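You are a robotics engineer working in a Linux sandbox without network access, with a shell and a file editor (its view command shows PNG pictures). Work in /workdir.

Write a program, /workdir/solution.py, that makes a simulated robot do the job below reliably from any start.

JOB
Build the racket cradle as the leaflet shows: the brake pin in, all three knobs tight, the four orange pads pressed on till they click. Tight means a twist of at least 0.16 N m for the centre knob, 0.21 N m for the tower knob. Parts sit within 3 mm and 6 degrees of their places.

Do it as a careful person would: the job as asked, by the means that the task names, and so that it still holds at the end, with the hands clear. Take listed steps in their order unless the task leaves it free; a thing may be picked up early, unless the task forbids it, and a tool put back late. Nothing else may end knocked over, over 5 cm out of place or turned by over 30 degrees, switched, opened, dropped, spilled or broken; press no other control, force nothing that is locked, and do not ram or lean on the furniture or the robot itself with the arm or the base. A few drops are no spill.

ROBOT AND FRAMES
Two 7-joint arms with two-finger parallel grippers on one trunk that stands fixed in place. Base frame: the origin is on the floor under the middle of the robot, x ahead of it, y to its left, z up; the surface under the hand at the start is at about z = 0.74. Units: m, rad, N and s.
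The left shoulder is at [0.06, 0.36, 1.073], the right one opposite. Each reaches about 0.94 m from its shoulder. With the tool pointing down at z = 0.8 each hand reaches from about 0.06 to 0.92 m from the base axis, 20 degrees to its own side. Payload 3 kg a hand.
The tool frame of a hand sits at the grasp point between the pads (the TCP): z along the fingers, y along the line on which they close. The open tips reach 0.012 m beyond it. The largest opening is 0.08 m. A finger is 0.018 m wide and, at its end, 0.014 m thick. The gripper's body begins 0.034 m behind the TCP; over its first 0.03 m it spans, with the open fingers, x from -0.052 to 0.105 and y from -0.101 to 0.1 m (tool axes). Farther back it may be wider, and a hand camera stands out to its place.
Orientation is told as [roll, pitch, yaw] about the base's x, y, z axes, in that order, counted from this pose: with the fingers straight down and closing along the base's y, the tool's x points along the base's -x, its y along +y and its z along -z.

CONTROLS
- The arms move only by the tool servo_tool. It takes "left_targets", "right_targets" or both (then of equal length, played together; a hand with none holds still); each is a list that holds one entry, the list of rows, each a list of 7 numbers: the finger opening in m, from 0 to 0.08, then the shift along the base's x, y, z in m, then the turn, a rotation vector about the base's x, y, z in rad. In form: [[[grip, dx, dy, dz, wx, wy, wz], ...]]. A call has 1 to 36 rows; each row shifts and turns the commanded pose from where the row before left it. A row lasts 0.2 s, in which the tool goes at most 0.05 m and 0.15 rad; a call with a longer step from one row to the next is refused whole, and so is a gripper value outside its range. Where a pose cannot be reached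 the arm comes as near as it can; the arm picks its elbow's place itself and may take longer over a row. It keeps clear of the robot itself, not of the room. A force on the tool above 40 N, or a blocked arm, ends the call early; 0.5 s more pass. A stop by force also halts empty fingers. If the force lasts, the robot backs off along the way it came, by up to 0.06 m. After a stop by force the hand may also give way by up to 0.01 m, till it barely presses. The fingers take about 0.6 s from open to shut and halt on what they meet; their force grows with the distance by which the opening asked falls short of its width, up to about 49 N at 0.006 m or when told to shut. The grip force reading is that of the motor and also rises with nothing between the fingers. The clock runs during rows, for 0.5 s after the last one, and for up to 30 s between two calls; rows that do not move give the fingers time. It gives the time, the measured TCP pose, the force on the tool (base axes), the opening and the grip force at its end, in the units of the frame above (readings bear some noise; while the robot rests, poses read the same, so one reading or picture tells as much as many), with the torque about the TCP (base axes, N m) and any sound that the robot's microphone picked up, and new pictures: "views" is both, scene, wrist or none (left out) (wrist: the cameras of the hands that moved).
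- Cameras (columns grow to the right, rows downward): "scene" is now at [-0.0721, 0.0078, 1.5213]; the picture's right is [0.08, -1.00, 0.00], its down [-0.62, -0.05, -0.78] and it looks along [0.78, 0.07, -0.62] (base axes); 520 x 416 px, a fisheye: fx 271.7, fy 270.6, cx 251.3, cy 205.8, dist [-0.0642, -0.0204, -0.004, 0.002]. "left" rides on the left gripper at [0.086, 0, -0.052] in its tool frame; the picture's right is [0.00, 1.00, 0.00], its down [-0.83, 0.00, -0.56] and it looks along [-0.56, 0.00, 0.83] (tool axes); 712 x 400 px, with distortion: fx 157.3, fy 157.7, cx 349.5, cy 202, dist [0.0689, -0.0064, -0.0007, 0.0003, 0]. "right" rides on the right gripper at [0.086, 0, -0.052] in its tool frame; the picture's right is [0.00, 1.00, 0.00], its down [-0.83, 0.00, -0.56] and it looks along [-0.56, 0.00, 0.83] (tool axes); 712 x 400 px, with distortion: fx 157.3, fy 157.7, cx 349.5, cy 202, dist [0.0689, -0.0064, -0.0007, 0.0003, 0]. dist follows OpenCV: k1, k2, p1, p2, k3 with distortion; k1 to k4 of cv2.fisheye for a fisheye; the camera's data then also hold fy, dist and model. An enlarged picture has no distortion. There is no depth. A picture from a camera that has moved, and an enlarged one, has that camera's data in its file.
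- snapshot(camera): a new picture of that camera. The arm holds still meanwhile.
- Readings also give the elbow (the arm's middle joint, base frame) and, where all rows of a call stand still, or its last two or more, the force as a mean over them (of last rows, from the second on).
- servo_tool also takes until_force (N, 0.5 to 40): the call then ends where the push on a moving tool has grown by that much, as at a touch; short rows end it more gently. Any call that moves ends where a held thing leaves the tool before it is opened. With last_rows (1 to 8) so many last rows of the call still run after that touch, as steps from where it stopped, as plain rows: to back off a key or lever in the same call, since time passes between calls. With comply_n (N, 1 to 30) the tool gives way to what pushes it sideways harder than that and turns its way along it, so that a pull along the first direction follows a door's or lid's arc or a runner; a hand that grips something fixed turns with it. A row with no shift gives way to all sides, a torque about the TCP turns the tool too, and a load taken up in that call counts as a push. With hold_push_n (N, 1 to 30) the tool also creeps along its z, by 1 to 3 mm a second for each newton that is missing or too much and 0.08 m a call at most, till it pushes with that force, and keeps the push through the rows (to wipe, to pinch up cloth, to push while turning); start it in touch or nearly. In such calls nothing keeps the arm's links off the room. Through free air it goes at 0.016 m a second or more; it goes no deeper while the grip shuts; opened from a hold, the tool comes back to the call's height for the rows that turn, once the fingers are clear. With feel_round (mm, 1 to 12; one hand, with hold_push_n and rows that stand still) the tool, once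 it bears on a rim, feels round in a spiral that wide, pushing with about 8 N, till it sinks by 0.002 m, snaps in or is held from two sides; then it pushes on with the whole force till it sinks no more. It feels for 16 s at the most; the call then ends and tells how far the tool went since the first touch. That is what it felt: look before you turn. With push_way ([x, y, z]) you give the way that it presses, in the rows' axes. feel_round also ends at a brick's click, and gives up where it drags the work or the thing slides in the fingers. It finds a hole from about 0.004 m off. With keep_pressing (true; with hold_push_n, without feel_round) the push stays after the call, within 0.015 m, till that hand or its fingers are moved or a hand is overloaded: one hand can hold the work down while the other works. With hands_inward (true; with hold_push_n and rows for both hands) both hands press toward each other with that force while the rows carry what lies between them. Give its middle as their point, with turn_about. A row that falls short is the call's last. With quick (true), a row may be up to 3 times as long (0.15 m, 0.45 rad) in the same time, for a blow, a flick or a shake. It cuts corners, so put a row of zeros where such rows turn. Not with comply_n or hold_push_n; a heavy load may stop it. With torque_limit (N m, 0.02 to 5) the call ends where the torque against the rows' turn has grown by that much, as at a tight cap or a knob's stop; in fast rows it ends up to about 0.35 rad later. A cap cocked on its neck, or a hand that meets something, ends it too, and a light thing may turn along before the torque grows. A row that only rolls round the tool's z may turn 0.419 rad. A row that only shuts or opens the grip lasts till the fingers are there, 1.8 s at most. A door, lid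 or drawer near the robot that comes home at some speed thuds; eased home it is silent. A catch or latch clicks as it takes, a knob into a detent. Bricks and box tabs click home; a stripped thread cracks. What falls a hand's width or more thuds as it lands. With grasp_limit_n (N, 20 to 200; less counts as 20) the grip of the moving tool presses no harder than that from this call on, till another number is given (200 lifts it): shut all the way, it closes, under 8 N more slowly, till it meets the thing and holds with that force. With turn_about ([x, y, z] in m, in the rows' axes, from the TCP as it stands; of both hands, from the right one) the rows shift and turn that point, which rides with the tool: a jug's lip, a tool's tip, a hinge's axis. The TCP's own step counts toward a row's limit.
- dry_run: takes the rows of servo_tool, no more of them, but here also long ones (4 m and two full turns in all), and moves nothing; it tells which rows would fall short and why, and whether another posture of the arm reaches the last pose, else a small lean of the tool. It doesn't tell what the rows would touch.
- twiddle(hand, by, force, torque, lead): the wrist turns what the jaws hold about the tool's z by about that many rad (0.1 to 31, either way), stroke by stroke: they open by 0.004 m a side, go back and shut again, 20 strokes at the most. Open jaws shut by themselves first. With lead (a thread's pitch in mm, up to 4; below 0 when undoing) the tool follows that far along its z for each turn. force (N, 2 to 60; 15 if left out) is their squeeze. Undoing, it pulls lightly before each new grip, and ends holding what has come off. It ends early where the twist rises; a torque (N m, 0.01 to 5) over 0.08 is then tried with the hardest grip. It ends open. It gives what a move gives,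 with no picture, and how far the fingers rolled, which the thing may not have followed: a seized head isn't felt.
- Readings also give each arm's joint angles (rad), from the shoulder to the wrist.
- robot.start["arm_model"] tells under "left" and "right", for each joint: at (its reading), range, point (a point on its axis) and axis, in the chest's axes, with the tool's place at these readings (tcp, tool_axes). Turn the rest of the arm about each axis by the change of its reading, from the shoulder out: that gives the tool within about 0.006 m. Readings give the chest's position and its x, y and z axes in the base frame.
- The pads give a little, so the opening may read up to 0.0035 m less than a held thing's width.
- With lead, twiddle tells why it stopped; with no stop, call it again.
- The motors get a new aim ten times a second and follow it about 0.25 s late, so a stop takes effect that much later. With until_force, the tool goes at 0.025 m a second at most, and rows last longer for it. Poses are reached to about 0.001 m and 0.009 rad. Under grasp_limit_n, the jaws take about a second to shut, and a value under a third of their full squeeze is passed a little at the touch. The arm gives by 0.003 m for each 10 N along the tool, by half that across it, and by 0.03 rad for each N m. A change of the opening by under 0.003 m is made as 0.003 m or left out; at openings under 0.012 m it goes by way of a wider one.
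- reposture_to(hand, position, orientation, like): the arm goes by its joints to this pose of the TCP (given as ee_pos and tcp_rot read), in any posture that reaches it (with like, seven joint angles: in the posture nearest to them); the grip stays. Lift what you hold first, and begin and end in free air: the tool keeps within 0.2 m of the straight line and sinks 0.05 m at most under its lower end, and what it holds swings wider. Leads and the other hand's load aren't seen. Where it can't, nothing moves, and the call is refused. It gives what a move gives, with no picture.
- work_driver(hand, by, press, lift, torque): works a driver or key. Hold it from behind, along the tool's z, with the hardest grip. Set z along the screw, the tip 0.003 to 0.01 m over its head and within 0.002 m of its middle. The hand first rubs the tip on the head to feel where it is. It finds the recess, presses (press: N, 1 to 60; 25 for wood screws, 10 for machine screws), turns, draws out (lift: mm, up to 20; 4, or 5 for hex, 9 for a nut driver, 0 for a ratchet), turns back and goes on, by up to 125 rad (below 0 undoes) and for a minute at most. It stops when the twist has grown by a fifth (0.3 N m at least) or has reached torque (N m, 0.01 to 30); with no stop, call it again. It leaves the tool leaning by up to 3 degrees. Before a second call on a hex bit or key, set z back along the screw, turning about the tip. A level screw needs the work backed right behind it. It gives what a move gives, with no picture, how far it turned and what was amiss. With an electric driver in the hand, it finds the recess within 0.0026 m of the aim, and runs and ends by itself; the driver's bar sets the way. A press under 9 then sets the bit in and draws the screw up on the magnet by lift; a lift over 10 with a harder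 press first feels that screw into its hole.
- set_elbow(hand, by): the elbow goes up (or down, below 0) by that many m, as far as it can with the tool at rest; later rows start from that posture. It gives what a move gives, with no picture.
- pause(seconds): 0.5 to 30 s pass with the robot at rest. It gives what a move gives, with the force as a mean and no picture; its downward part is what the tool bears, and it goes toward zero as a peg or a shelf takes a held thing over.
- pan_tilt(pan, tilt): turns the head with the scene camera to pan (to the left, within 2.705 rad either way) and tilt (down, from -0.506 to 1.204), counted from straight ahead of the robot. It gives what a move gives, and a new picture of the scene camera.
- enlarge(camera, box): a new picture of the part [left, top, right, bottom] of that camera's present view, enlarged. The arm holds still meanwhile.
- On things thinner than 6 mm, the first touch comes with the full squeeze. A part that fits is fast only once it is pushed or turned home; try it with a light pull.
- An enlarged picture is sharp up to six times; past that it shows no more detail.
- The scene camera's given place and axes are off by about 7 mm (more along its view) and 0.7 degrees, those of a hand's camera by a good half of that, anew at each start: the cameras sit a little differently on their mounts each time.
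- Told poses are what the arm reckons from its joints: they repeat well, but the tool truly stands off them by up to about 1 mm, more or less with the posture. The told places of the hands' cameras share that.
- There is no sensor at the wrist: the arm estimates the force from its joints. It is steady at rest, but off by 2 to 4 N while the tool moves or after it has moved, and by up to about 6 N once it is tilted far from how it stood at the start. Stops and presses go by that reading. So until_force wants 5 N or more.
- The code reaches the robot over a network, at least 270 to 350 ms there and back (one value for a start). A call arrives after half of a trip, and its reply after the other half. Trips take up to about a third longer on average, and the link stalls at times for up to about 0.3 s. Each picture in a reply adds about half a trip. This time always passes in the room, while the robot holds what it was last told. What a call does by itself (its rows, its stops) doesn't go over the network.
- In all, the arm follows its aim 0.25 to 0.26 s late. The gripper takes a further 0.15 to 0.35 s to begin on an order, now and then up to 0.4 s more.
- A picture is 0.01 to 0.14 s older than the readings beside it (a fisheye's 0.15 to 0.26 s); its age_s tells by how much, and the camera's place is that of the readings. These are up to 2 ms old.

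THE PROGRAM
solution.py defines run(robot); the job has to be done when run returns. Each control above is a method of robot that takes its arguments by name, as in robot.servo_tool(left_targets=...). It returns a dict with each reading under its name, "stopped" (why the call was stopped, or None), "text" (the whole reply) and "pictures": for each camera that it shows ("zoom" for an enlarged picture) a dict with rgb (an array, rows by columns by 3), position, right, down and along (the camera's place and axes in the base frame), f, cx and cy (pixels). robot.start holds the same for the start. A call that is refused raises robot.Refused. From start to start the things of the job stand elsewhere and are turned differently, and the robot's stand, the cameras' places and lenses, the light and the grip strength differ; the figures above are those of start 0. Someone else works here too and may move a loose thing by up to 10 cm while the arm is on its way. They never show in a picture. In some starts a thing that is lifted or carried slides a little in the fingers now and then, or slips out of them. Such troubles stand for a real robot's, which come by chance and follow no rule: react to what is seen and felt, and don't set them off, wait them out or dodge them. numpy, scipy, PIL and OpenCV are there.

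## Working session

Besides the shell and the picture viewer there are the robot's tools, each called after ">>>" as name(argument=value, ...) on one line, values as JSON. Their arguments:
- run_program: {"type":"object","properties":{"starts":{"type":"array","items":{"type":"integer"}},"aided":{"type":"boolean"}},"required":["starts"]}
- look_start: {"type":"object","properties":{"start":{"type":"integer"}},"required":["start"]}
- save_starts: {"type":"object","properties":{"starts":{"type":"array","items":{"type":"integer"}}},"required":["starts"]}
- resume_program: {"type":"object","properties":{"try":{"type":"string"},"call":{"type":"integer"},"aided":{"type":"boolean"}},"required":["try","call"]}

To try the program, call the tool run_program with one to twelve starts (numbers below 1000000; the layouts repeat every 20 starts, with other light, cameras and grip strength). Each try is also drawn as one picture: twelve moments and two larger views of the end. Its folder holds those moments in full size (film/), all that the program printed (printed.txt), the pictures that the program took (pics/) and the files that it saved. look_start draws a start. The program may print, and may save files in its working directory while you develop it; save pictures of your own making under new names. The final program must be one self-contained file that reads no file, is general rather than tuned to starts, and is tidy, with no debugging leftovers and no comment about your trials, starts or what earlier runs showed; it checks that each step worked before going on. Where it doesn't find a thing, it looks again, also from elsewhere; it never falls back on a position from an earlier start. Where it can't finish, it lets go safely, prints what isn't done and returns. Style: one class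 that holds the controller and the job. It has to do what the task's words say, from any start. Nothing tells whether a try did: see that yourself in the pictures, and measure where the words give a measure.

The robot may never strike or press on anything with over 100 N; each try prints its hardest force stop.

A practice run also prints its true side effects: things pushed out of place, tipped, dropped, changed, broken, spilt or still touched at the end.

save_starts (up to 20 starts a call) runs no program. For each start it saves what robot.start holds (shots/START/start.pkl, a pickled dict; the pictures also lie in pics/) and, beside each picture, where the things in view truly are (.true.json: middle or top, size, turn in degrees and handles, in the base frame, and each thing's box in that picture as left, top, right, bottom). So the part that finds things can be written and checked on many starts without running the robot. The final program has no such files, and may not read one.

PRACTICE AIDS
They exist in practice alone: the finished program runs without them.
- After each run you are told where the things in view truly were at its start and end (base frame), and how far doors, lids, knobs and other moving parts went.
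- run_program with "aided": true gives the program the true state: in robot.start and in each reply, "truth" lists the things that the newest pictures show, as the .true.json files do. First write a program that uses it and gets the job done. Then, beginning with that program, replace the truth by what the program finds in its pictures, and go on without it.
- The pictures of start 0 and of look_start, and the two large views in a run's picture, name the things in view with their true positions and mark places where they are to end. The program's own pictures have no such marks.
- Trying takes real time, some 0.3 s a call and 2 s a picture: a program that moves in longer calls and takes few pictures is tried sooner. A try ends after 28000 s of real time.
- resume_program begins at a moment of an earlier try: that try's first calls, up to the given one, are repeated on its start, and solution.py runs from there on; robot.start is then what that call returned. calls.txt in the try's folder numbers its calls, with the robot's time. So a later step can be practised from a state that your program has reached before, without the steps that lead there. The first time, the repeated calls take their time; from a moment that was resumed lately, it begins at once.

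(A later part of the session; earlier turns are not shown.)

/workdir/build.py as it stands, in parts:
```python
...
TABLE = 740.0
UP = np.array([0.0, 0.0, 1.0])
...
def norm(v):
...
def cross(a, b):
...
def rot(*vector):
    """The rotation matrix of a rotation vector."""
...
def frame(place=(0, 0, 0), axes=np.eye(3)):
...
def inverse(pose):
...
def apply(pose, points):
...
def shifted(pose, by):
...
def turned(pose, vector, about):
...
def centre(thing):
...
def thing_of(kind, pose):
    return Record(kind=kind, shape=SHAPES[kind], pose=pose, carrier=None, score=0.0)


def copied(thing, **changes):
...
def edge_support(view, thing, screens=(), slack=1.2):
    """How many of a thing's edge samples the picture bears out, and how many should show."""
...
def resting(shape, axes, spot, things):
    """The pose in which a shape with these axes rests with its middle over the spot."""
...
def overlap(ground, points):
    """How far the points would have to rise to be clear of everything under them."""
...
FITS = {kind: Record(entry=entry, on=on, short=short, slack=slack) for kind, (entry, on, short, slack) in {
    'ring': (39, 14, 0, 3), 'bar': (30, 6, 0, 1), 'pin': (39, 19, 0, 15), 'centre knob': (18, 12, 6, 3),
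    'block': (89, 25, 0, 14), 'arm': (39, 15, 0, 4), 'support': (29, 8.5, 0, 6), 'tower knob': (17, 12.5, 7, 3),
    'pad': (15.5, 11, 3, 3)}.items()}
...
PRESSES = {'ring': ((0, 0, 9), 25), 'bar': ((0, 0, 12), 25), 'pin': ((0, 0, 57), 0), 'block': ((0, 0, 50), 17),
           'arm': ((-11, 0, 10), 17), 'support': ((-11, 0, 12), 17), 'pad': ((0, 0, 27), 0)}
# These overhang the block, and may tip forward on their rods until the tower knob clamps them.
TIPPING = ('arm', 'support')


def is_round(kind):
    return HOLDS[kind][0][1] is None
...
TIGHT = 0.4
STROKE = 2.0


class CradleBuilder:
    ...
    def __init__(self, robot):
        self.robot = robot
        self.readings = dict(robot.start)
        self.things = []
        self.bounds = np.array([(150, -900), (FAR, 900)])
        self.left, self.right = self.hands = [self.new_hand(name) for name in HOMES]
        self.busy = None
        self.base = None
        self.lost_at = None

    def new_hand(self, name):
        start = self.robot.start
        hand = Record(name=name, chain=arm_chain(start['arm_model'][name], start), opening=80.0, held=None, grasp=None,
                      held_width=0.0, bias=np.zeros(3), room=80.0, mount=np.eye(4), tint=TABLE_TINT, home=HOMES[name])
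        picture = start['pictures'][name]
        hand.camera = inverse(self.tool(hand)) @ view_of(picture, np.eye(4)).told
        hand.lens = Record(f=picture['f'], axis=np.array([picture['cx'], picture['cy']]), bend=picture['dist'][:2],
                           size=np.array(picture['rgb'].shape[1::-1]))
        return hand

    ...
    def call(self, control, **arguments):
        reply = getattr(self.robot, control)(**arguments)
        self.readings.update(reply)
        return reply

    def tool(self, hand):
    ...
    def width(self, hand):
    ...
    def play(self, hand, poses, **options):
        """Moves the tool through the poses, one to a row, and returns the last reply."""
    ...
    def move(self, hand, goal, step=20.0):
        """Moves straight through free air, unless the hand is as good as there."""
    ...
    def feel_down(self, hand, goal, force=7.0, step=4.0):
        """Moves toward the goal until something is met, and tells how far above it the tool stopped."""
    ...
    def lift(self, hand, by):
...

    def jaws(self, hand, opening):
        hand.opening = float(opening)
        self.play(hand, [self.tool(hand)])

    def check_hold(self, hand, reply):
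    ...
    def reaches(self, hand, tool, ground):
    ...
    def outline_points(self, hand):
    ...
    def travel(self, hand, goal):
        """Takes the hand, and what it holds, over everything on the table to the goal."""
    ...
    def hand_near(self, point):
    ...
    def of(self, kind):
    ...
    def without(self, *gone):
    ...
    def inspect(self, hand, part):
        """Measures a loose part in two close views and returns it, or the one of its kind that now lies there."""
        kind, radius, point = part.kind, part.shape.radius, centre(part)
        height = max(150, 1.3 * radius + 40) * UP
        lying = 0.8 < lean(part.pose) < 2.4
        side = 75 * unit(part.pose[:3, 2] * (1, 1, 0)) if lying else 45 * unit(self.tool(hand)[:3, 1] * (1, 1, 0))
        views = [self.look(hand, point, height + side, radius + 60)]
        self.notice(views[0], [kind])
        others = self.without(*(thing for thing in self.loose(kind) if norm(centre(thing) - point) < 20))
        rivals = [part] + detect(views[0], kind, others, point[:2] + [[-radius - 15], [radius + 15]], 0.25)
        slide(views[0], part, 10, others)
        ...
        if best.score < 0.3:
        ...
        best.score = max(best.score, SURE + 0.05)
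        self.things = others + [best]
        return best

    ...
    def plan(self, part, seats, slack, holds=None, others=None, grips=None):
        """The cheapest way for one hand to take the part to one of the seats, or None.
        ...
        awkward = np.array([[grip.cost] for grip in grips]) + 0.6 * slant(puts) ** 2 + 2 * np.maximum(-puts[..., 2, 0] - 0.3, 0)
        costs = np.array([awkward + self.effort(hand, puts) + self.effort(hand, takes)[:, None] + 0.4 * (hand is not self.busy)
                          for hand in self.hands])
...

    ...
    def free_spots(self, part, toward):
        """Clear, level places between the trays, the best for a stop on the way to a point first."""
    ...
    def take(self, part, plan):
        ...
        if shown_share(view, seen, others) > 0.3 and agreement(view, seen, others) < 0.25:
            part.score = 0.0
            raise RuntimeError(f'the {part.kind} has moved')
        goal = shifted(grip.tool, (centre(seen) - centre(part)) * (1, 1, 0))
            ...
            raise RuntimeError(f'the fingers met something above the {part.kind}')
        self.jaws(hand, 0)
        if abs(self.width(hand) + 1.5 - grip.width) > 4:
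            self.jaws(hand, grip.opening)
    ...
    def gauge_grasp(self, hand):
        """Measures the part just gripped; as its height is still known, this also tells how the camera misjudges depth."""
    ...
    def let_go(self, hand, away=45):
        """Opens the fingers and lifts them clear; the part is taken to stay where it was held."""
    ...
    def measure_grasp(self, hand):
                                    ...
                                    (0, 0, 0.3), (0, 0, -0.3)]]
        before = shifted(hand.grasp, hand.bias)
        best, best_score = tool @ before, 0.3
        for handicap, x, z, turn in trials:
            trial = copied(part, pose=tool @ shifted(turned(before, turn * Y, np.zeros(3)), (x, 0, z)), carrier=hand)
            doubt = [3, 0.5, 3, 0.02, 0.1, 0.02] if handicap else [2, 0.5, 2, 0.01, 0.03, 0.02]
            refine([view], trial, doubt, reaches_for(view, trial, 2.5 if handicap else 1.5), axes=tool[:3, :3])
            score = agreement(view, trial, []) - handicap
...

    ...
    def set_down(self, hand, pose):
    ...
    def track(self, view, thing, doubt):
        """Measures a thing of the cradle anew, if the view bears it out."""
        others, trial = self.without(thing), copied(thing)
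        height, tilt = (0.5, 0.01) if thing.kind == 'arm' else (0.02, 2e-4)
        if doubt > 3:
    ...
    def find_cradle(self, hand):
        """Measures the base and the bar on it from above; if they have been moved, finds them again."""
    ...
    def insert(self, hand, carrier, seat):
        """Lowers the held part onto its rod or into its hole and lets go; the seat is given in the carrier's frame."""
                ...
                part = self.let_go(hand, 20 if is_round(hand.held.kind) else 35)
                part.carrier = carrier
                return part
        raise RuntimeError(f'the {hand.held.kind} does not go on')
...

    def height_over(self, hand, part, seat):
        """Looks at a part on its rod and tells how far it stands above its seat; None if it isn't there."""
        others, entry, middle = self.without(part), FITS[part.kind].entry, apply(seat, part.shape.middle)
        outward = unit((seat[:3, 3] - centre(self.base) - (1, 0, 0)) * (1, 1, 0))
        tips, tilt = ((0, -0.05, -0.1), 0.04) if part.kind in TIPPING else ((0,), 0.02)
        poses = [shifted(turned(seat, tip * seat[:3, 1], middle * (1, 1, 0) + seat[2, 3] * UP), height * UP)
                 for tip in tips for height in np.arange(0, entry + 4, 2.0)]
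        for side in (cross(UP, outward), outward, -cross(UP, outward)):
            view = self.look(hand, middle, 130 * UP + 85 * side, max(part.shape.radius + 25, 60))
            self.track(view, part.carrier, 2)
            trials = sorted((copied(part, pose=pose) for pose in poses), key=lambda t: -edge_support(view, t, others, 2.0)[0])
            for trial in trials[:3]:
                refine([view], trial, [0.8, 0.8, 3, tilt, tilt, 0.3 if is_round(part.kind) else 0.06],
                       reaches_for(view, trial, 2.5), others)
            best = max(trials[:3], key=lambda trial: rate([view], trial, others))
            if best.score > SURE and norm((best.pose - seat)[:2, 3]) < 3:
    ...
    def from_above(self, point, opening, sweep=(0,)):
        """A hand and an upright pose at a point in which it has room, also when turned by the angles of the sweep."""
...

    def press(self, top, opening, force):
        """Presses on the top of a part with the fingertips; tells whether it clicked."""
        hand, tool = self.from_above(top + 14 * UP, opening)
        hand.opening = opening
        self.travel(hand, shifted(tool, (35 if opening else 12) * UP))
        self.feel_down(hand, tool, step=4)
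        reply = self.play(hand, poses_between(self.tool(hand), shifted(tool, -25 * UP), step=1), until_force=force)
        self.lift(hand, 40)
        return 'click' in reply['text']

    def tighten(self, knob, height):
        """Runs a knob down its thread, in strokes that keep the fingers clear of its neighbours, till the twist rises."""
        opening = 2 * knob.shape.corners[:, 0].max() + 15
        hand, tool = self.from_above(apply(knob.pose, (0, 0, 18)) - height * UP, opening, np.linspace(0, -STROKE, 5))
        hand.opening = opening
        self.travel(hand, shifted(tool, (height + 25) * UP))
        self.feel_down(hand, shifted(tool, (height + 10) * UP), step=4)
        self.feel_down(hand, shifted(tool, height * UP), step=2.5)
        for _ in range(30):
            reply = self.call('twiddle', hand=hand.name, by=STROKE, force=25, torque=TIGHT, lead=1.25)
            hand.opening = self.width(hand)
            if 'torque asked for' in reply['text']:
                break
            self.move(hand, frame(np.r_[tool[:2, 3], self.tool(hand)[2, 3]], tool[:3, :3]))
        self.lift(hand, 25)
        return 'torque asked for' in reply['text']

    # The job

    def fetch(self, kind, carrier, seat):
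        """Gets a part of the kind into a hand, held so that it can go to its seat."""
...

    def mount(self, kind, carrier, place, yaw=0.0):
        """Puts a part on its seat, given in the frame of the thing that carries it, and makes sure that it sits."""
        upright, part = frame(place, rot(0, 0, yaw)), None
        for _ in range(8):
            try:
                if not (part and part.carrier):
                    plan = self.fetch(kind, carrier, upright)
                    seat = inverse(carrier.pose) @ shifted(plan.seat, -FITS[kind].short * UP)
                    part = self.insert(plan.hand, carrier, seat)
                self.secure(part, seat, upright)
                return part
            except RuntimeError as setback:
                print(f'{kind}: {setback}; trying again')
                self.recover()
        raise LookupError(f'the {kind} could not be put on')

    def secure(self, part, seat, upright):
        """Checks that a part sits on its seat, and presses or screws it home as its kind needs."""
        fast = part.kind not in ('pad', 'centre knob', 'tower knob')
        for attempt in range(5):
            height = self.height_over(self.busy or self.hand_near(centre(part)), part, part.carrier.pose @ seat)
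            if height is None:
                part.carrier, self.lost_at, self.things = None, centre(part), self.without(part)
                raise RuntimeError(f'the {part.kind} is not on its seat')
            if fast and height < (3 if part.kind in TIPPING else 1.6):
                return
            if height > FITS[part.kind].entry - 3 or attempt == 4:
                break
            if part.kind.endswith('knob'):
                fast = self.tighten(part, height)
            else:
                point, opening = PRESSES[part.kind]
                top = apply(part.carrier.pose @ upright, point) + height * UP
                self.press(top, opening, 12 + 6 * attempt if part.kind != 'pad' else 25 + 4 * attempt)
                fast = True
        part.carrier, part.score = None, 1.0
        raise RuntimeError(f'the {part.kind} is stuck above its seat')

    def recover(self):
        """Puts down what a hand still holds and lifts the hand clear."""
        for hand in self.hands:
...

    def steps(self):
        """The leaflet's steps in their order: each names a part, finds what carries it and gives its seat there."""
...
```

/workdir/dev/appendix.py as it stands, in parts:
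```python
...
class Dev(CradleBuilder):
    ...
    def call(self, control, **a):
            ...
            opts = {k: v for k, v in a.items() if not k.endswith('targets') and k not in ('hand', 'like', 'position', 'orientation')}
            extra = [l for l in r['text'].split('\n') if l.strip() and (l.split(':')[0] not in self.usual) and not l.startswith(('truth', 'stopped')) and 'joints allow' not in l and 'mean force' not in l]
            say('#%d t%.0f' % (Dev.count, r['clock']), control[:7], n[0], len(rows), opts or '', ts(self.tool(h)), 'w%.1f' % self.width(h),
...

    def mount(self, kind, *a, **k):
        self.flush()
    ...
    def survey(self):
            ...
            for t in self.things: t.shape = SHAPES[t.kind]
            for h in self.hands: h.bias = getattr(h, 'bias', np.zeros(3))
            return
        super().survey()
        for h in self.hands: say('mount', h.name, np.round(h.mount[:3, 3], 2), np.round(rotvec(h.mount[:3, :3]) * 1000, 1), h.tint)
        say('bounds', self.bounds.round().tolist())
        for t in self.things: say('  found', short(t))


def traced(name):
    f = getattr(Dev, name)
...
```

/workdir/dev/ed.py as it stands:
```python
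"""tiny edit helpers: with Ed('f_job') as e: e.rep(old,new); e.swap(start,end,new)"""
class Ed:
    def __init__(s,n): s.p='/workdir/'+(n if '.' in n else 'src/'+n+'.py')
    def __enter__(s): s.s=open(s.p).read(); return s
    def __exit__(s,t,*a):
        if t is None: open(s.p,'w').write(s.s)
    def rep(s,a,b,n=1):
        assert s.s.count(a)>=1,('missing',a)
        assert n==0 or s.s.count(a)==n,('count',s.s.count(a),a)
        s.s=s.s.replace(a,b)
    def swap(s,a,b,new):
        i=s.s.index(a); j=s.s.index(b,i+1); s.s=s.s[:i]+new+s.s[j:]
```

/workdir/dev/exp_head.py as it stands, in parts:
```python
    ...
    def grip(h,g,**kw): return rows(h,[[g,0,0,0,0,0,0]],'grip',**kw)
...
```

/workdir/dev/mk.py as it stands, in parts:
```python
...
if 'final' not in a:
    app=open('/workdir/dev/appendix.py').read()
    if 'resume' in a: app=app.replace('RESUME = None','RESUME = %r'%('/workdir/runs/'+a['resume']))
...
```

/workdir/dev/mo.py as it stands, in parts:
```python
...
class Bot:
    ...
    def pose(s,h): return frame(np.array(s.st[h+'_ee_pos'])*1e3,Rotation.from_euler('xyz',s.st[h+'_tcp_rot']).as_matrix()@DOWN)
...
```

```bash
cd /workdir; python dev/lg.py 021_start1 10 11 | grep -v "< inspect\|< plan\|{uf: 7.0} .*Tz[-0-9.]* *$\|overlook\|< track" | sed "s/{'by': 2.0, 'force': 25, 'torque': 0.4, 'lead': 1.25}//" | awk '/twiddle/{n++; if(n%8!=1 && $0 !~ /rose/) next} {print}' | cut -c1-250 | head -64
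```

```text
=== STEP 10 tower knob resume at call 299 cpu 1
TRUE pad (529, -303, 761) y27 t0; pad (528, -112, 761) y-97 t0; pad (622, -202, 761) y-137 t0
< measure_grasp  (521.8 -248.6 748.2|y-9.6 l0.3) in tool [-0.34 -0.55 12.29] [-0.6  0.3 14.2]
< gauge_grasp  bias [-0.32 -0.    0.2 ] in tool [-0.03 -0.55 12.09]
#314 t740 r 5 {uf: 14} (521.5 -248.0 775.5|y4.6 s0.6) w30.4 F[2, 0, 0] Tz-0.25
#316 t745 repostu r 0  (579.6 -113.2 949.9|y21.6 s0.8) w0.0 F[2, 3, 2] Tz-0.09 stopped (right hand): the held thing left the tool heard: thud
! RuntimeError the tower knob slipped out of the fingers
! RuntimeError the tower knob slipped out of the fingers
> recover
TRUE knob (760, -309, 757) y179 t0; knob (600, -134, 763) y-124 t90
TRUE knob (760, -309, 757) y178 t0
< measure_grasp  (759.9 -309.2 748.3|y-0.5 l0.9) in tool [ 0.25 -0.13 13.42] [-0.9  1.1 59.8]
< gauge_grasp  bias [ 0.3  0.  -0.2] in tool [-0.05 -0.13 13.62]
#331 t770 r 5 {uf: 14} (760.2 -308.5 776.3|y59.3 s0.5) w29.8 F[3, 1, 2] Tz-0.17
TRUE knob (476, 250, 921) y-172 t1
< measure_grasp  (476.0 250.9 911.9|y9.0 l0.6) in tool [-0.56  0.   13.99] [-1.4  1.1 60.4]
#339 t787 r 8 {uf: 7.0} (475.9 250.0 894.4|y69.4 s1.3) w29.1 F[1, 0, 3] Tz-0.04 stopped in row 8 (right hand): TOUCH
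< insert tower knob(476.4 250.4 880.4|y9.0 l0.4) s0.71
TRUE arm (659, 29, 879) y-51 t3; knob (476, 251, 889) y-180 t0; support (666, 20, 889) y-51 t3; ring (576, 128, 784) y-159 t0; arm (497, 225, 879) y130 t7; support (491, 233, 889) y131 t7
< height_over 6.80 tower knob(477.2 250.9 879.6|y1.7 l0.3) s0.71
> tighten tower knob(477.2 250.9 879.6|y1.7 l0.3) s0.71 6.80
#348 t808 twiddle r 0  (475.8 249.5 896.7|y65.6 s0.1) w48.4 F[3, 1, 2] Tz-0.12  fingers rolled: 2.007|strokes: 2
#364 t907 twiddle r 0  (476.0 249.7 896.9|y65.3 s0.1) w48.4 F[2, -1, 1] Tz-0.26  fingers rolled: 2.007|strokes: 2
#380 t1006 twiddle r 0  (476.1 249.7 897.8|y65.5 s0.0) w48.0 F[3, 2, 1] Tz-0.11  fingers rolled: 2.007|strokes: 2
#386 t1052 twiddle r 0  (476.6 250.9 897.7|y137.3 s0.3) w45.9 F[3, 1, 2] Tz0.02 the twist at the wrist rose to the torque asked for fingers rolled: 1.257|strokes: 2
< tighten True
TRUE support (665, 21, 889) y-54 t7; block (484, 243, 826) y-49 t0; pin (542, 169, 792) y172 t0; arm (496, 228, 879) y129 t0; arm (658, 30, 879) y-51 t7; support (489, 235, 888) y126 t0; knob (477, 251, 882) y162 t0
< height_over 1.25 tower knob(476.1 250.5 874.1|y14.7 l1.0) s0.71
=== STEP 11 tower knob resume at call 389 cpu 4
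TRUE knob (599, -134, 763) y-120 t90
< measure_grasp  (591.6 -129.9 763.1|y59.4 l89.8) in tool [-1.25e+01 -1.00e-02 -5.80e-01] [-73.4 -66.6  72.5]
< gauge_grasp  bias [ 0.79 -0.   -0.45] in tool [-1.329e+01 -1.000e-02 -1.300e-01]
#405 t1084 r 5 {uf: 14} (602.1 -136.5 777.6|y148.9 s0.4) w29.8 F[3, 0, 2] Tz-0.19
#406 t1086 r 6  (602.2 -136.4 863.7|y148.9 s0.3) w0.0 F[1, 0, 2] Tz-0.11 stopped in row 4 (right hand): the held thing left the tool
! RuntimeError the tower knob slipped out of the fingers
! RuntimeError the tower knob slipped out of the fingers
> recover
TRUE knob (621, -148, 757) y-144 t180
> stopover tower knob(620.3 -148.2 763.9|y36.9 l176.5) s0.57 arr(24, 4, 4)
< stopover  cpu 6.5
! RuntimeError no way is found to take the tower knob
> recover
> stopover tower knob(620.9 -148.5 764.5|y36.4 l179.9) s0.58 arr(24, 4, 4)
< stopover plan[right c2.05 take(620.9 -148.5 761.6|y-128.6 s31.5) w32 o46 early0.0 seat(607.5 -144.3 767.9|y104.9 l105.5)] cpu 3.3
> put_down tower knob(620.9 -148.5 764.5|y36.4 l179.9) s0.58 plan[right c2.05 take(620.9 -148.5 761.6|y-128.6 s31.5) w32 o46 early0.0 seat(607.5 -144.3 767.9|y104.9 l105.5)]
TRUE knob (621, -148, 757) y-149 t180; pad (626, -204, 761) y-138 t0; pad (532, -304, 761) y27 t0; pad (673, -227, 761) y116 t0; pad (532, -113, 761) y-97 t0
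< measure_grasp  (620.6 -148.0 766.5|y35.1 l178.9) in tool [-0.63 -0.1  -3.58] [  21.  -148.3   -5.7]
< gauge_grasp  bias [ 1.47 -0.   -1.  ] in tool [-2.1  -0.1  -2.58]
#430 t1133 r 5 {uf: 14} (618.9 -149.8 776.6|y-128.8 s31.5) w29.1 F[2, 3, 3] Tz-0.26
TRUE knob (600, -139, 798) y-84 t104
< measure_grasp  (607.4 -144.5 798.5|y102.6 l105.2) in tool [-1.17 -0.35 -2.37] [  22.1 -148.    -6. ]
#436 t1147 r 7 {uf: 6} (605.2 -142.7 765.9|y-29.4 s44.2) w29.1 F[5, 1, 1] Tz0.12
TRUE knob (603, -140, 763) y-118 t90
TRUE knob (603, -139, 763) y-118 t90
< measure_grasp  (610.6 -143.6 763.4|y-117.1 l90.5) in tool [-10.93  -0.14  -0.88] [-69.9 -69.7  68.7]
< gauge_grasp  bias [ 1.32  0.   -0.76] in tool [-12.25  -0.14  -0.12]
#451 t1173 r 5 {uf: 14} (601.0 -138.1 778.0|y-27.3 s0.3) w29.5 F[1, 0, 1] Tz-0.09
TRUE knob (679, 3, 940) y107 t0
TRUE knob (678, 2, 921) y106 t1
< measure_grasp  (678.0 1.2 913.6|y173.9 l1.3) in tool [-10.67  -0.59  -0.97] [-70.9 -70.7  68. ]
#459 t1188 r 8 {uf: 7.0} (678.9 3.0 892.3|y-96.2 s92.0) w29.5 F[9, 3, 5] Tz0.74 stopped in row 8 (right hand): TOUCH
< insert tower knob(678.2 2.5 881.6|y173.9 l0.3) s0.45
TRUE knob (679, 3, 889) y107 t0
< height_over 8.25 tower knob(679.4 3.0 881.4|y176.3 l1.5) s0.45
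```

```bash
cd /workdir && python dev/lg.py 021_start1 12 13 | grep -v "< inspect\|< plan\|{uf: 7.0} .*Tz[-0-9.]* *$\|overlook\|uf: 14} .*Tz[-0-9.]* *$" | sed "s/'hold_push_n': 8, //;s/, 'push_way': .0, 0, -1.//" | cut -c1-215 | head -62
```

```text
=== STEP 12 pad resume at call 512 cpu 20
TRUE pad (534, -112, 762) y-96 t1
< measure_grasp  (533.8 -112.5 748.5|y16.9 l0.4) in tool [ 0.22  0.   17.32] [ -0.1   0.2 -60. ]
< gauge_grasp  bias [-0. -0.  0.] in tool [ 0.22  0.   17.32]
TRUE pad (621, 249, 957) y-58 t7
< track True arm(477.9 252.9 854.0|y129.2 l5.6) s0.79
TRUE pad (592, 253, 938) y-58 t6
< measure_grasp  (594.6 253.4 923.9|y54.0 l2.5) in tool [-3.72 -0.58 18.51] [  3.1  -2.3 -59.7]
#533 t1504 l 10 {uf: 7.0} (589.3 253.8 915.0|y-5.6 s9.1) w23.6 F[-1, -2, 0] Tz-0.12 stopped in row 9 (left hand): TOUCH
< insert pad(590.8 254.9 896.2|y54.3 l5.6) s0.79
TRUE pad (587, 256, 907) y-57 t0
< track True arm(479.2 253.5 854.1|y128.8 l5.0) s0.79
< track True arm(477.4 253.4 853.3|y128.2 l3.7) s0.79
< track True arm(478.0 252.6 851.2|y129.0 l1.3) s0.79
< height_over  pad(589.1 257.3 897.6|y54.2 l1.2) s0.79
! RuntimeError the pad is not on its seat
> recover
TRUE pad (532, -306, 762) y23 t0
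< measure_grasp  (533.3 -304.8 748.1|y8.4 l0.4) in tool [ 1.86  0.91 15.43] [ 0.  10.9  0.1]
< gauge_grasp  bias [-0.52  0.01  0.32] in tool [ 2.39  0.9  15.1 ]
TRUE pad (589, 256, 1004) y69 t2
< track True arm(477.0 251.3 850.3|y129.5 l1.1) s0.79
TRUE pad (589, 255, 940) y70 t1
< measure_grasp  (587.5 256.0 927.4|y54.3 l1.3) in tool [ 2.8   1.71 14.97] [-0.6 10.8  0.3]
! RuntimeError the pad has slid too far in the fingers
> recover
TRUE pad (299, -580, 1118) y16 t11
TRUE pad (666, -205, 1036) y16 t11
TRUE pad (755, -205, 857) y0 t11
TRUE pad (756, -251, 857) y30 t12
TRUE pad (644, -145, 761) y128 t0; pad (699, -247, 760) y95 t90
! RuntimeError the pad has moved
! RuntimeError the pad has moved
> recover
#582 t1588 r 6 {uf: 6} (600.9 -141.6 763.4|y18.9 s11.3) w38.1 F[1, 0, 2] Tz-0.04
< search  cpu 1.3
TRUE pad (645, -144, 762) y125 t0; pad (700, -247, 760) y95 t90
< measure_grasp  (645.4 -145.5 748.8|y13.6 l0.9) in tool [ 1.9 -0.8 16.3] [ -5.3   9.9 -59.7]
< gauge_grasp  bias [-0.53 -0.01  0.33] in tool [ 2.43 -0.79 15.97]
TRUE pad (653, 250, 951) y161 t2
< track False arm(477.0 251.3 850.3|y129.5 l1.1) s0.79
> find_cradle left
TRUE pad (622, 119, 978) y160 t11
< track True base(578.4 127.7 740.0|y129.6 l0.0) s0.66
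< track True bar(579.2 127.4 789.0|y129.2 l0.1) s0.85
TRUE pad (654, 252, 952) y161 t2
< track False arm(478.2 251.5 850.3|y129.6 l1.1) s0.79
> find_cradle left
TRUE pad (623, 120, 979) y160 t11
< track True base(578.6 127.6 740.0|y129.7 l0.0) s0.66
< track True bar(579.3 127.2 789.0|y129.2 l0.1) s0.85
TRUE pad (587, 256, 907) y-52 t1; pad (589, 257, 934) y161 t2
< measure_grasp  (589.3 256.3 926.9|y54.8 l1.0) in tool [ 2.43 -0.79 15.97] [ -5.3   9.9 -59.7]
#622 t1666 l 6 {uf: 7.0} (590.1 257.0 942.0|y-5.1 s9.3) w18.0 F[-1, -2, 3] Tz0.14 stopped in row 3 (left hand): TOUCH heard: snap
#623 t1668 l 18 {uf: 7.0} (590.3 256.9 942.0|y-5.1 s9.4) w18.0 F[0, -2, 2] Tz0.12 stopped in row 3 (left hand): TOUCH
#624 t1685 l 2 {'feel_round': 4} (591.2 258.0 941.5|y-5.5 s9.8) w18.0 F[-2, -3, 8] Tz0.12  the left tool went since the first touch: [0.0007, 0.0009, -0.0004]
#625 t1687 l 3 {uf: 14} (591.5 258.5 941.6|y-5.5 s9.9) w18.0 F[1, -3, 0] Tz0.05 stopped in row 3 (left hand): TOUCH
< insert pad(591.8 257.7 925.5|y54.4 l0.9) s0.78
TRUE pad (587, 256, 905) y-57 t0; support (489, 235, 888) y125 t0; support (667, 19, 888) y-55 t0; pad (592, 259, 932) y160 t0; arm (497, 228, 879) y129 t0
< track False arm(478.2 251.3 850.3|y129.7 l1.1) s0.79
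< height_over 3.04 pad(589.4 256.6 892.0|y55.5 l1.1) s0.78
> press [590.0, 256.4, 919.0] 0 25
```

```bash
cd /workdir && grep -n "heard" runs/021_start1/log.txt | sed 's/q3.*ey[-0-9]*//' | cut -c1-210; python dev/lg.py 021_start1 13 14 | grep -v "< inspect\|< plan\|{uf: 7.0} .*Tz[-0-9.]* *$\|overlook\|uf: 14} .*Tz[-0-9.]* *$" | sed "s/'hold_push_n': 8, //;s/, 'push_way': .0, 0, -1.//" | cut -c1-200 | awk '/STEP 13/{p=1} p' | head -30
```

```text
49:      #316 t745 repostu r 0  (579.6 -113.2 949.9 | yaw 21.6 slant 0.8) w0.0 F[2, 3, 2] Tz-0.09  stopped (right hand): the held thing left the tool heard: thud
1110:    #622 t1666 servo_t l 6 {'until_force': 7.0} (590.1 257.0 942.0 | yaw -5.1 slant 9.3) w18.0 F[-1, -2, 3] Tz0.14  stopped in row 3 (left hand): TOUCH heard: snap
1182:      #646 t1714 servo_t l 4  (594.5 256.4 991.8 | yaw -15.3 slant 1.3) w0.0 F[0, -1, -1] Tz0.16   heard: thud | stops so far: 4, the hardest at 45 N
1268:      #679 t1773 servo_t r 26 {'until_force': 25} (449.5 145.5 931.2 | yaw 44.7 slant 0.1) w0.0 F[1, 0, 1] Tz-0.07  stopped in row 16 (right hand): TOUCH heard: snap | stops so far: 4, the hardest at 45 N
=== STEP 13 pad resume at call 648 cpu 31
#649 t1717 l 2  (602.3 233.9 1038.9|y-15.2 s0.0) w0.0 F[1, -2, 0] Tz0.15  stops so far: 4, the hardest at 45 N
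#651 t1722 repostu l 0  (330.4 445.2 1119.9|y-89.8 s0.1) w0.0 F[0, -2, 0] Tz0.12  stops so far: 4, the hardest at 45 N
#652 t1726 r 14  (710.5 -183.8 860.7|y-15.1 s0.1) w38.1 F[1, 1, 1] Tz-0.16  stops so far: 4, the hardest at 45 N
#654 t1730 r 4  (709.7 -225.5 859.3|y14.9 s0.1) w38.1 F[2, 0, 1] Tz-0.06  stops so far: 4, the hardest at 45 N
#656 t1731 r 2  (624.9 -205.0 818.7|y20.2 s0.5) w38.1 F[2, 0, 0] Tz-0.18  stops so far: 4, the hardest at 45 N
#658 t1735 r 9 {uf: 7.0} (626.5 -204.7 773.2|y20.6 s0.3) w38.1 F[1, 1, 4] Tz-0.16  stops so far: 4, the hardest at 45 N
#659 t1736 r 4 {uf: 7.0} (625.5 -204.5 763.5|y20.1 s0.3) w38.1 F[3, 0, 2] Tz-0.02  stops so far: 4, the hardest at 45 N
#660 t1738 r 1  (625.6 -204.6 764.2|y20.1 s0.3) w19.5 F[3, 0, 4] Tz-0.09  stops so far: 4, the hardest at 45 N
< measure_grasp  (627.4 -203.2 747.1|y5.0 l0.5) in tool [-2.17  0.77 17.1 ] [ 0.2 -0.  15.1]
< gauge_grasp  bias [-1.41  0.01  0.88] in tool [-0.76  0.75 16.21]
#662 t1740 r 5 {uf: 14} (625.6 -205.3 778.9|y20.1 s0.3) w19.5 F[3, -1, 2] Tz-0.17  stops so far: 4, the hardest at 45 N
#663 t1743 r 7  (626.1 -204.5 937.1|y20.1 s0.3) w19.5 F[4, 1, 1] Tz-0.20  stops so far: 4, the hardest at 45 N
#664 t1746 repostu r 0  (489.7 196.9 963.1|y54.1 s0.5) w19.5 F[2, 0, 2] Tz-0.21  stops so far: 4, the hardest at 45 N
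TRUE pad (490, 197, 960) y-105 t0
< track True arm(477.0 252.1 850.2|y129.3 l0.2) s0.79
#666 t1748 r 3  (449.8 143.4 944.4|y54.1 s0.1) w19.5 F[1, -1, 1] Tz-0.22  stops so far: 4, the hardest at 45 N
TRUE pad (450, 144, 941) y-105 t0
< measure_grasp  (449.5 145.2 928.1|y38.9 l1.3) in tool [-1.26  1.28 16.27] [-0.1 -1.3 15.2]
#668 t1750 r 2  (451.9 143.8 936.8|y54.8 s1.2) w19.5 F[1, 1, 2] Tz-0.26  stops so far: 4, the hardest at 45 N
#669 t1752 r 4 {uf: 7.0} (450.6 142.9 928.1|y54.7 s1.4) w19.5 F[0, 0, 2] Tz-0.11  stops so far: 4, the hardest at 45 N
#670 t1754 r 10 {uf: 7.0} (450.6 143.2 923.3|y54.2 s1.4) w19.5 F[1, 0, 2] Tz-0.06 stopped in row 6 (right hand): TOUCH stops so far: 4, the hardest at 45 N
#671 t1759 r 2 {'feel_round': 4} (450.7 145.0 909.7|y54.3 s1.0) w23.6 F[2, 0, 4] Tz-0.12 stopped in row 2 (right hand): it sank and bears again, or is held from two sides the right tool went since the
#672 t1760 r 1  (450.6 145.0 909.6|y54.2 s1.0) w37.5 F[2, 1, 2] Tz-0.13  stops so far: 4, the hardest at 45 N
#673 t1762 r 2  (450.3 145.8 929.2|y54.3 s1.0) w37.5 F[1, 0, 1] Tz-0.15  stops so far: 4, the hardest at 45 N
< insert pad(450.2 146.5 893.4|y39.1 l0.3) s0.72
#674 t1763 r 1  (450.5 145.6 940.3|y54.2 s1.0) w37.5 F[1, -1, 1] Tz-0.23  stops so far: 4, the hardest at 45 N
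#675 t1764 r 2  (489.7 130.7 982.2|y54.3 s0.4) w37.5 F[2, -1, 2] Tz-0.14  stops so far: 4, the hardest at 45 N
TRUE pad (451, 145, 907) y-106 t0
< track True arm(477.7 252.9 850.2|y129.0 l0.7) s0.79
```

View /workdir/runs/021_start1/film.png

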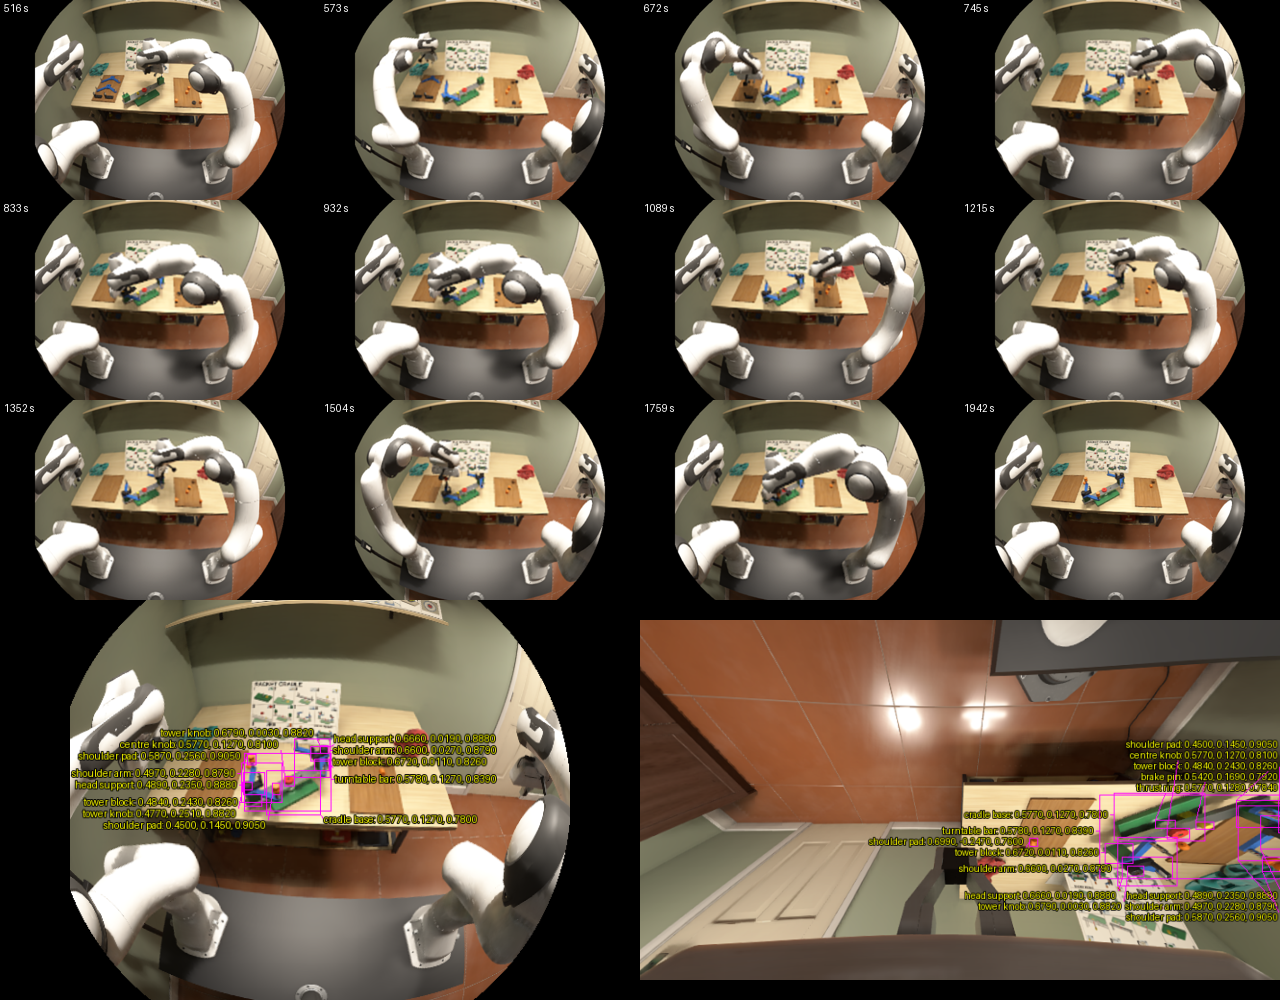

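```bash
cd /workdir
python - <<'E'
import sys; sys.path.insert(0,'dev')
from ed import Ed
with Ed('f_job') as e:
    e.rep("        self.lost_at = None\n","        self.lost_at = None\n        self.clicks = 0\n")
    e.rep("""        self.readings.update(reply)
        return reply""","""        self.readings.update(reply)
        self.clicks += any(sound in str(reply.get('heard')) for sound in ('snap', 'click'))
        return reply""")
    e.rep("""    def jaws(self, hand, opening):
        hand.opening = float(opening)
        self.play(hand, [self.tool(hand)])
""","""    def jaws(self, hand, opening, **options):
        hand.opening = float(opening)
        self.play(hand, [self.tool(hand)], **options)
""")
    e.rep("held_width=0.0, bias=np.zeros(3), room=80.0,","held_width=0.0, bias=np.zeros(3), source=None, room=80.0,")
    e.rep("""            part.score = 0.0
            raise RuntimeError(f'the {part.kind} has moved')""","""            part.score, self.lost_at = 0.0, centre(part)
            raise RuntimeError(f'the {part.kind} has moved')""")
    e.rep("""        self.jaws(hand, 0)
        if abs(self.width(hand) + 1.5 - grip.width) > 4:""","""        self.jaws(hand, 0, grasp_limit_n=20 if part.kind in SOFT else 200)
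        if not -(8 if part.kind in SOFT else 5.5) < self.width(hand) - grip.width < 2.5:""")
    e.rep("""        self.things = others
        self.gauge_grasp(hand)""","""        self.things, hand.source = others, part.pose
        self.gauge_grasp(hand)""")
    e.rep("""            doubt = [3, 0.5, 3, 0.02, 0.1, 0.02] if handicap else [2, 0.5, 2, 0.01, 0.03, 0.02]
""","""            doubt = [3, across, 3, 0.02, 0.1, 0.02] if handicap else [2, across, 2, 0.01, 0.03, 0.02]
""")
    e.rep("""        before = shifted(hand.grasp, hand.bias)
""","""        before, across = shifted(hand.grasp, hand.bias), 0.02 if part.kind in SOFT else 0.5
""")
    e.rep("+ 0.4 * (hand is not self.busy)","+ 0.2 * (hand is not self.busy)")
    e.rep("height, tilt = (0.5, 0.01) if thing.kind == 'arm' else (0.02, 2e-4)","height, tilt = (0.1, 0.003) if thing.kind == 'arm' else (0.02, 2e-4)")
    e.rep("""                part.carrier = carrier
                return part""","""                part.carrier, part.seat = carrier, seat
                return part""")
    e.swap("    def press(self","    # The job",'''    def press(self, top, opening, force):
        """Presses on the top of a part with the fingertips."""
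        hand, tool = self.from_above(top + 14 * UP, opening)
        hand.opening = opening
        self.travel(hand, shifted(tool, (35 if opening else 12) * UP))
        self.feel_down(hand, shifted(tool, UP), step=4)
        self.feel_down(hand, shifted(tool, -20 * UP), force=force, step=1)
        self.lift(hand, 40)

    def tighten(self, knob, height):
        """Runs a knob down its thread, in strokes that keep the fingers clear of its neighbours, till the twist rises."""
        opening = 2 * knob.shape.corners[:, 0].max() + 15
        hand, tool = self.from_above(apply(knob.pose, (0, 0, 16)) - height * UP, opening, np.linspace(0, -STROKE, 5))
        hand.opening = opening
        self.travel(hand, shifted(tool, (height + 25) * UP))
        self.feel_down(hand, shifted(tool, (height + 10) * UP), step=4)
        self.feel_down(hand, shifted(tool, height * UP), step=2.5)
        for count in range(1, 36):
            reply = self.call('twiddle', hand=hand.name, by=STROKE, force=25, torque=TIGHT, lead=PITCH)
            hand.opening = self.width(hand)
            if 'torque asked for' in reply['text']:
                break
            self.move(hand, shifted(tool, max(0, height - count * PITCH * STROKE / (2 * np.pi)) * UP))
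        self.lift(hand, 25)
        return 'torque asked for' in reply['text']

''')
    e.rep("STROKE = 2.0\n","STROKE = 2.0\nPITCH = 1.0\n")
    e.swap("    def mount(self","    def steps(",'''    def mount(self, kind, carrier, place, yaw=0.0):
        """Puts a part on its seat, given in the frame of the thing that carries it, and makes sure that it sits."""
        upright, part = frame(place, rot(0, 0, yaw)), None
        for _ in range(8):
            try:
                if not (part and part.carrier):
                    plan, self.clicks = self.fetch(kind, carrier, upright), 0
                    part = self.insert(plan.hand, carrier, inverse(carrier.pose) @ shifted(plan.seat, -FITS[kind].short * UP))
                return self.secure(part, upright)
            except RuntimeError as setback:
                print(f'{kind}: {setback}; trying again')
                self.recover()
        raise LookupError(f'the {kind} could not be put on')

    def secure(self, part, upright):
        """Checks that a part sits on its seat, and presses or screws it home as its kind needs."""
        kind, tight = part.kind, False
        for attempt in range(5):
            height = self.height_over(part)
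            if height is None:
                self.find_cradle(self.busy)
                height = self.height_over(part)
            if height is None:
                part.carrier, self.lost_at, self.things = None, centre(part), self.without(part)
                raise RuntimeError(f'the {kind} is not on its seat')
            fast = tight if kind in KNOBS else self.clicks > 0 or attempt > 2 if kind == 'pad' else True
            if fast and height < (3 if kind in TIPPING else 2):
                return part
            if height > FITS[kind].entry - 3 or attempt == 4:
                break
            if kind in KNOBS:
                tight = self.tighten(part, height)
                self.flatten(part)
            else:
                point, opening = PRESSES[kind]
                top = apply(part.carrier.pose @ upright, point) + height * UP
                self.press(top, opening, 22 + 5 * attempt if kind == 'pad' else 12 + 6 * attempt)
        part.carrier, part.score = None, 1.0
        raise RuntimeError(f'the {kind} is stuck above its seat')

    def flatten(self, knob):
        """Notes that what lies under a tightened knob lies flat."""
        for thing in self.things:
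            if thing.kind in TIPPING and thing.carrier and norm((thing.pose - knob.pose)[:2, 3]) < 10:
                thing.pose = thing.carrier.pose @ thing.seat

    def recover(self):
        """Puts what a hand still holds back where it was taken, or else on a free spot."""
        for hand in self.hands:
            part = hand.held
            if not part:
                continue
            ground = self.ground(2)
            places = [hand.source] + [resting(part.shape, axes, spot, self.things)
                                      for spot in self.free_spots(part, centre(self.base))[:3]
                                      for axes in (hand.source[:3, :3], (self.tool(hand) @ hand.grasp)[:3, :3])]
            for place in places:
                tool = shifted(place @ inverse(hand.grasp), 6 * UP)
                if (hand.held and apply(place, part.shape.corners)[:, 2].min() < TABLE + 16
                        and overlap(ground, apply(tool, self.outline_points(hand))) < 0 and self.reaches(hand, tool, ground)):
                    try:
                        self.travel(hand, shifted(tool, 35 * UP))
                        self.set_down(hand, place)
                    except RuntimeError as setback:
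                        print(f'{part.kind}: {setback}')
            if hand.held:
                self.feel_down(hand, frame(self.tool(hand)[:3, 3] * (1, 1, 0) + TABLE * UP, self.tool(hand)[:3, :3]))
                self.let_go(hand)

''')
    e.rep('''    def height_over(self, hand, part, seat):
        """Looks at a part on its rod and tells how far it stands above its seat; None if it isn't there."""
''','''    def height_over(self, part):
        """Looks at a part on its rod and tells how far it stands above its seat; None if it isn't there."""
        hand, seat = self.busy or self.hand_near(centre(part)), part.carrier.pose @ part.seat
''')
    e.rep('''            self.track(view, part.carrier, 2)
            trials = sorted((copied(part, pose=pose) for pose in poses), key=lambda t: -edge_support(view, t, others, 2.0)[0])
''','''            self.track(view, part.carrier, 2)
            seat = part.carrier.pose @ part.seat
            trials = [copied(part, pose=shifted(turned(seat, tip * seat[:3, 1], middle * (1, 1, 0) + seat[2, 3] * UP), up * UP))
                      for tip in tips for up in np.arange(0, entry + 4, 2.0)]
            trials.sort(key=lambda trial: -edge_support(view, trial, others, 2.0)[0])
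''')
    e.swap("        poses = [shifted(turned(seat, tip","        for side in (cross(UP","")
with Ed('e_reach') as e:
    e.rep("TIPPING = ('arm', 'support')\n","TIPPING = ('arm', 'support')\nKNOBS = ('centre knob', 'tower knob')\nSOFT = ('pad',)\n")
with Ed('b_models') as e:
    e.rep("carrier=None, score=0.0)","carrier=None, seat=None, score=0.0)")
with Ed('dev/appendix.py') as e:
    e.rep("and 'mean force' not in l","and 'mean force' not in l and 'stops so far' not in l")
    e.rep("            for h in self.hands: h.bias = getattr(h, 'bias', np.zeros(3))\n","""            for h in self.hands: h.bias = getattr(h, 'bias', np.zeros(3))
            self.clicks = 0
            for t in self.things:
                if t.kind in TIPPING and t.carrier and getattr(t, 'seat', None) is None:
                    x = np.sign(apply(inverse(t.carrier.pose), t.pose[:3, 3])[0])
                    t.seat = frame((160 * x, 0, 62 if t.kind == 'arm' else 72), rot(0, 0, 0 if x > 0 else np.pi))
            for t in self.of('tower knob'):
                if t.carrier: self.flatten(t)
""")
E
python dev/mk.py
```

```text
built 2034 lines {}
```

>>> resume_program(try="runs/021_start1", call=512, aided=true)

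```text
start 1: the program ran to its end; ended at 1646 s after 183 calls; force stops 4, the hardest at 48 N; side effects: none; picture: runs/022_start1/film.png
truly, at the start (base frame, m): cradle base middle [0.577, 0.127, 0.78], turned 130.0 degrees; thrust ring middle [0.752, -0.205, 0.752], turned 90.0 degrees; turntable bar middle [0.775, 0.134, 0.79], turned -103.0 degrees; brake pin middle [0.537, -0.184, 0.757], turned -10.0 degrees; tower block middle [0.68, -0.149, 0.773], turned -90.0 degrees; shoulder arm middle [0.754, 0.459, 0.776], turned -1.0 degrees; head support middle [0.543, 0.518, 0.775], turned -91.0 degrees; tower block middle [0.596, -0.308, 0.773], turned -159.0 degrees; shoulder arm middle [0.639, 0.462, 0.776], turned -1.0 degrees; head support middle [0.541, 0.413, 0.775], turned -91.0 degrees; centre knob middle [0.691, -0.286, 0.757], turned 3.0 degrees; tower knob middle [0.521, -0.248, 0.757], turned -101.0 degrees; shoulder pad middle [0.528, -0.111, 0.761], turned -97.0 degrees; shoulder pad middle [0.622, -0.201, 0.761], turned -138.0 degrees; tower knob middle [0.759, -0.309, 0.757], turned 178.0 degrees; shoulder pad middle [0.529, -0.302, 0.761], turned 27.0 degrees
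truly, at the end (base frame, m): cradle base middle [0.555, 0.158, 0.78], turned 133.0 degrees; thrust ring middle [0.554, 0.158, 0.784], turned -156.0 degrees; turntable bar middle [0.556, 0.158, 0.839], turned -48.0 degrees; brake pin middle [0.519, 0.198, 0.793], turned 177.0 degrees; tower block middle [0.654, 0.046, 0.826], turned -46.0 degrees; shoulder arm middle [0.642, 0.065, 0.881], turned -48.0 degrees; head support middle [0.465, 0.26, 0.889], turned 135.0 degrees; tower block middle [0.458, 0.269, 0.826], turned -47.0 degrees; shoulder arm middle [0.472, 0.252, 0.879], turned 134.0 degrees; head support middle [0.649, 0.057, 0.892], turned -49.0 degrees; centre knob middle [0.555, 0.158, 0.81], turned -56.0 degrees; tower knob middle [0.488, 0.329, 0.749], turned 154.0 degrees; shoulder pad middle [0.579, 0.28, 0.752], turned 43.0 degrees; shoulder pad middle [0.545, -0.163, 0.761], turned -135.0 degrees; tower knob middle [0.76, -0.309, 0.757], turned 178.0 degrees; shoulder pad middle [0.593, 0.249, 0.753], turned 78.0 degrees
pad: the pad is not on its seat; trying again
pad: the pad is not where it was; trying again
pad: the pad is not on its seat; trying again
pad: the pad is not on its seat; trying again
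pad: no way is found to take the pad; trying again
pad: no way is found to take the pad; trying again
pad: no way is found to take the pad; trying again
pad: no way is found to take the pad; trying again
Stopped: the pad could not be put on. Not done: pad, pad, pad, pad.
calls 695 clock 1646 cpu 16 MB 137
```

```bash
cd /workdir; python dev/mk.py
```

```text
built 2034 lines {}
```

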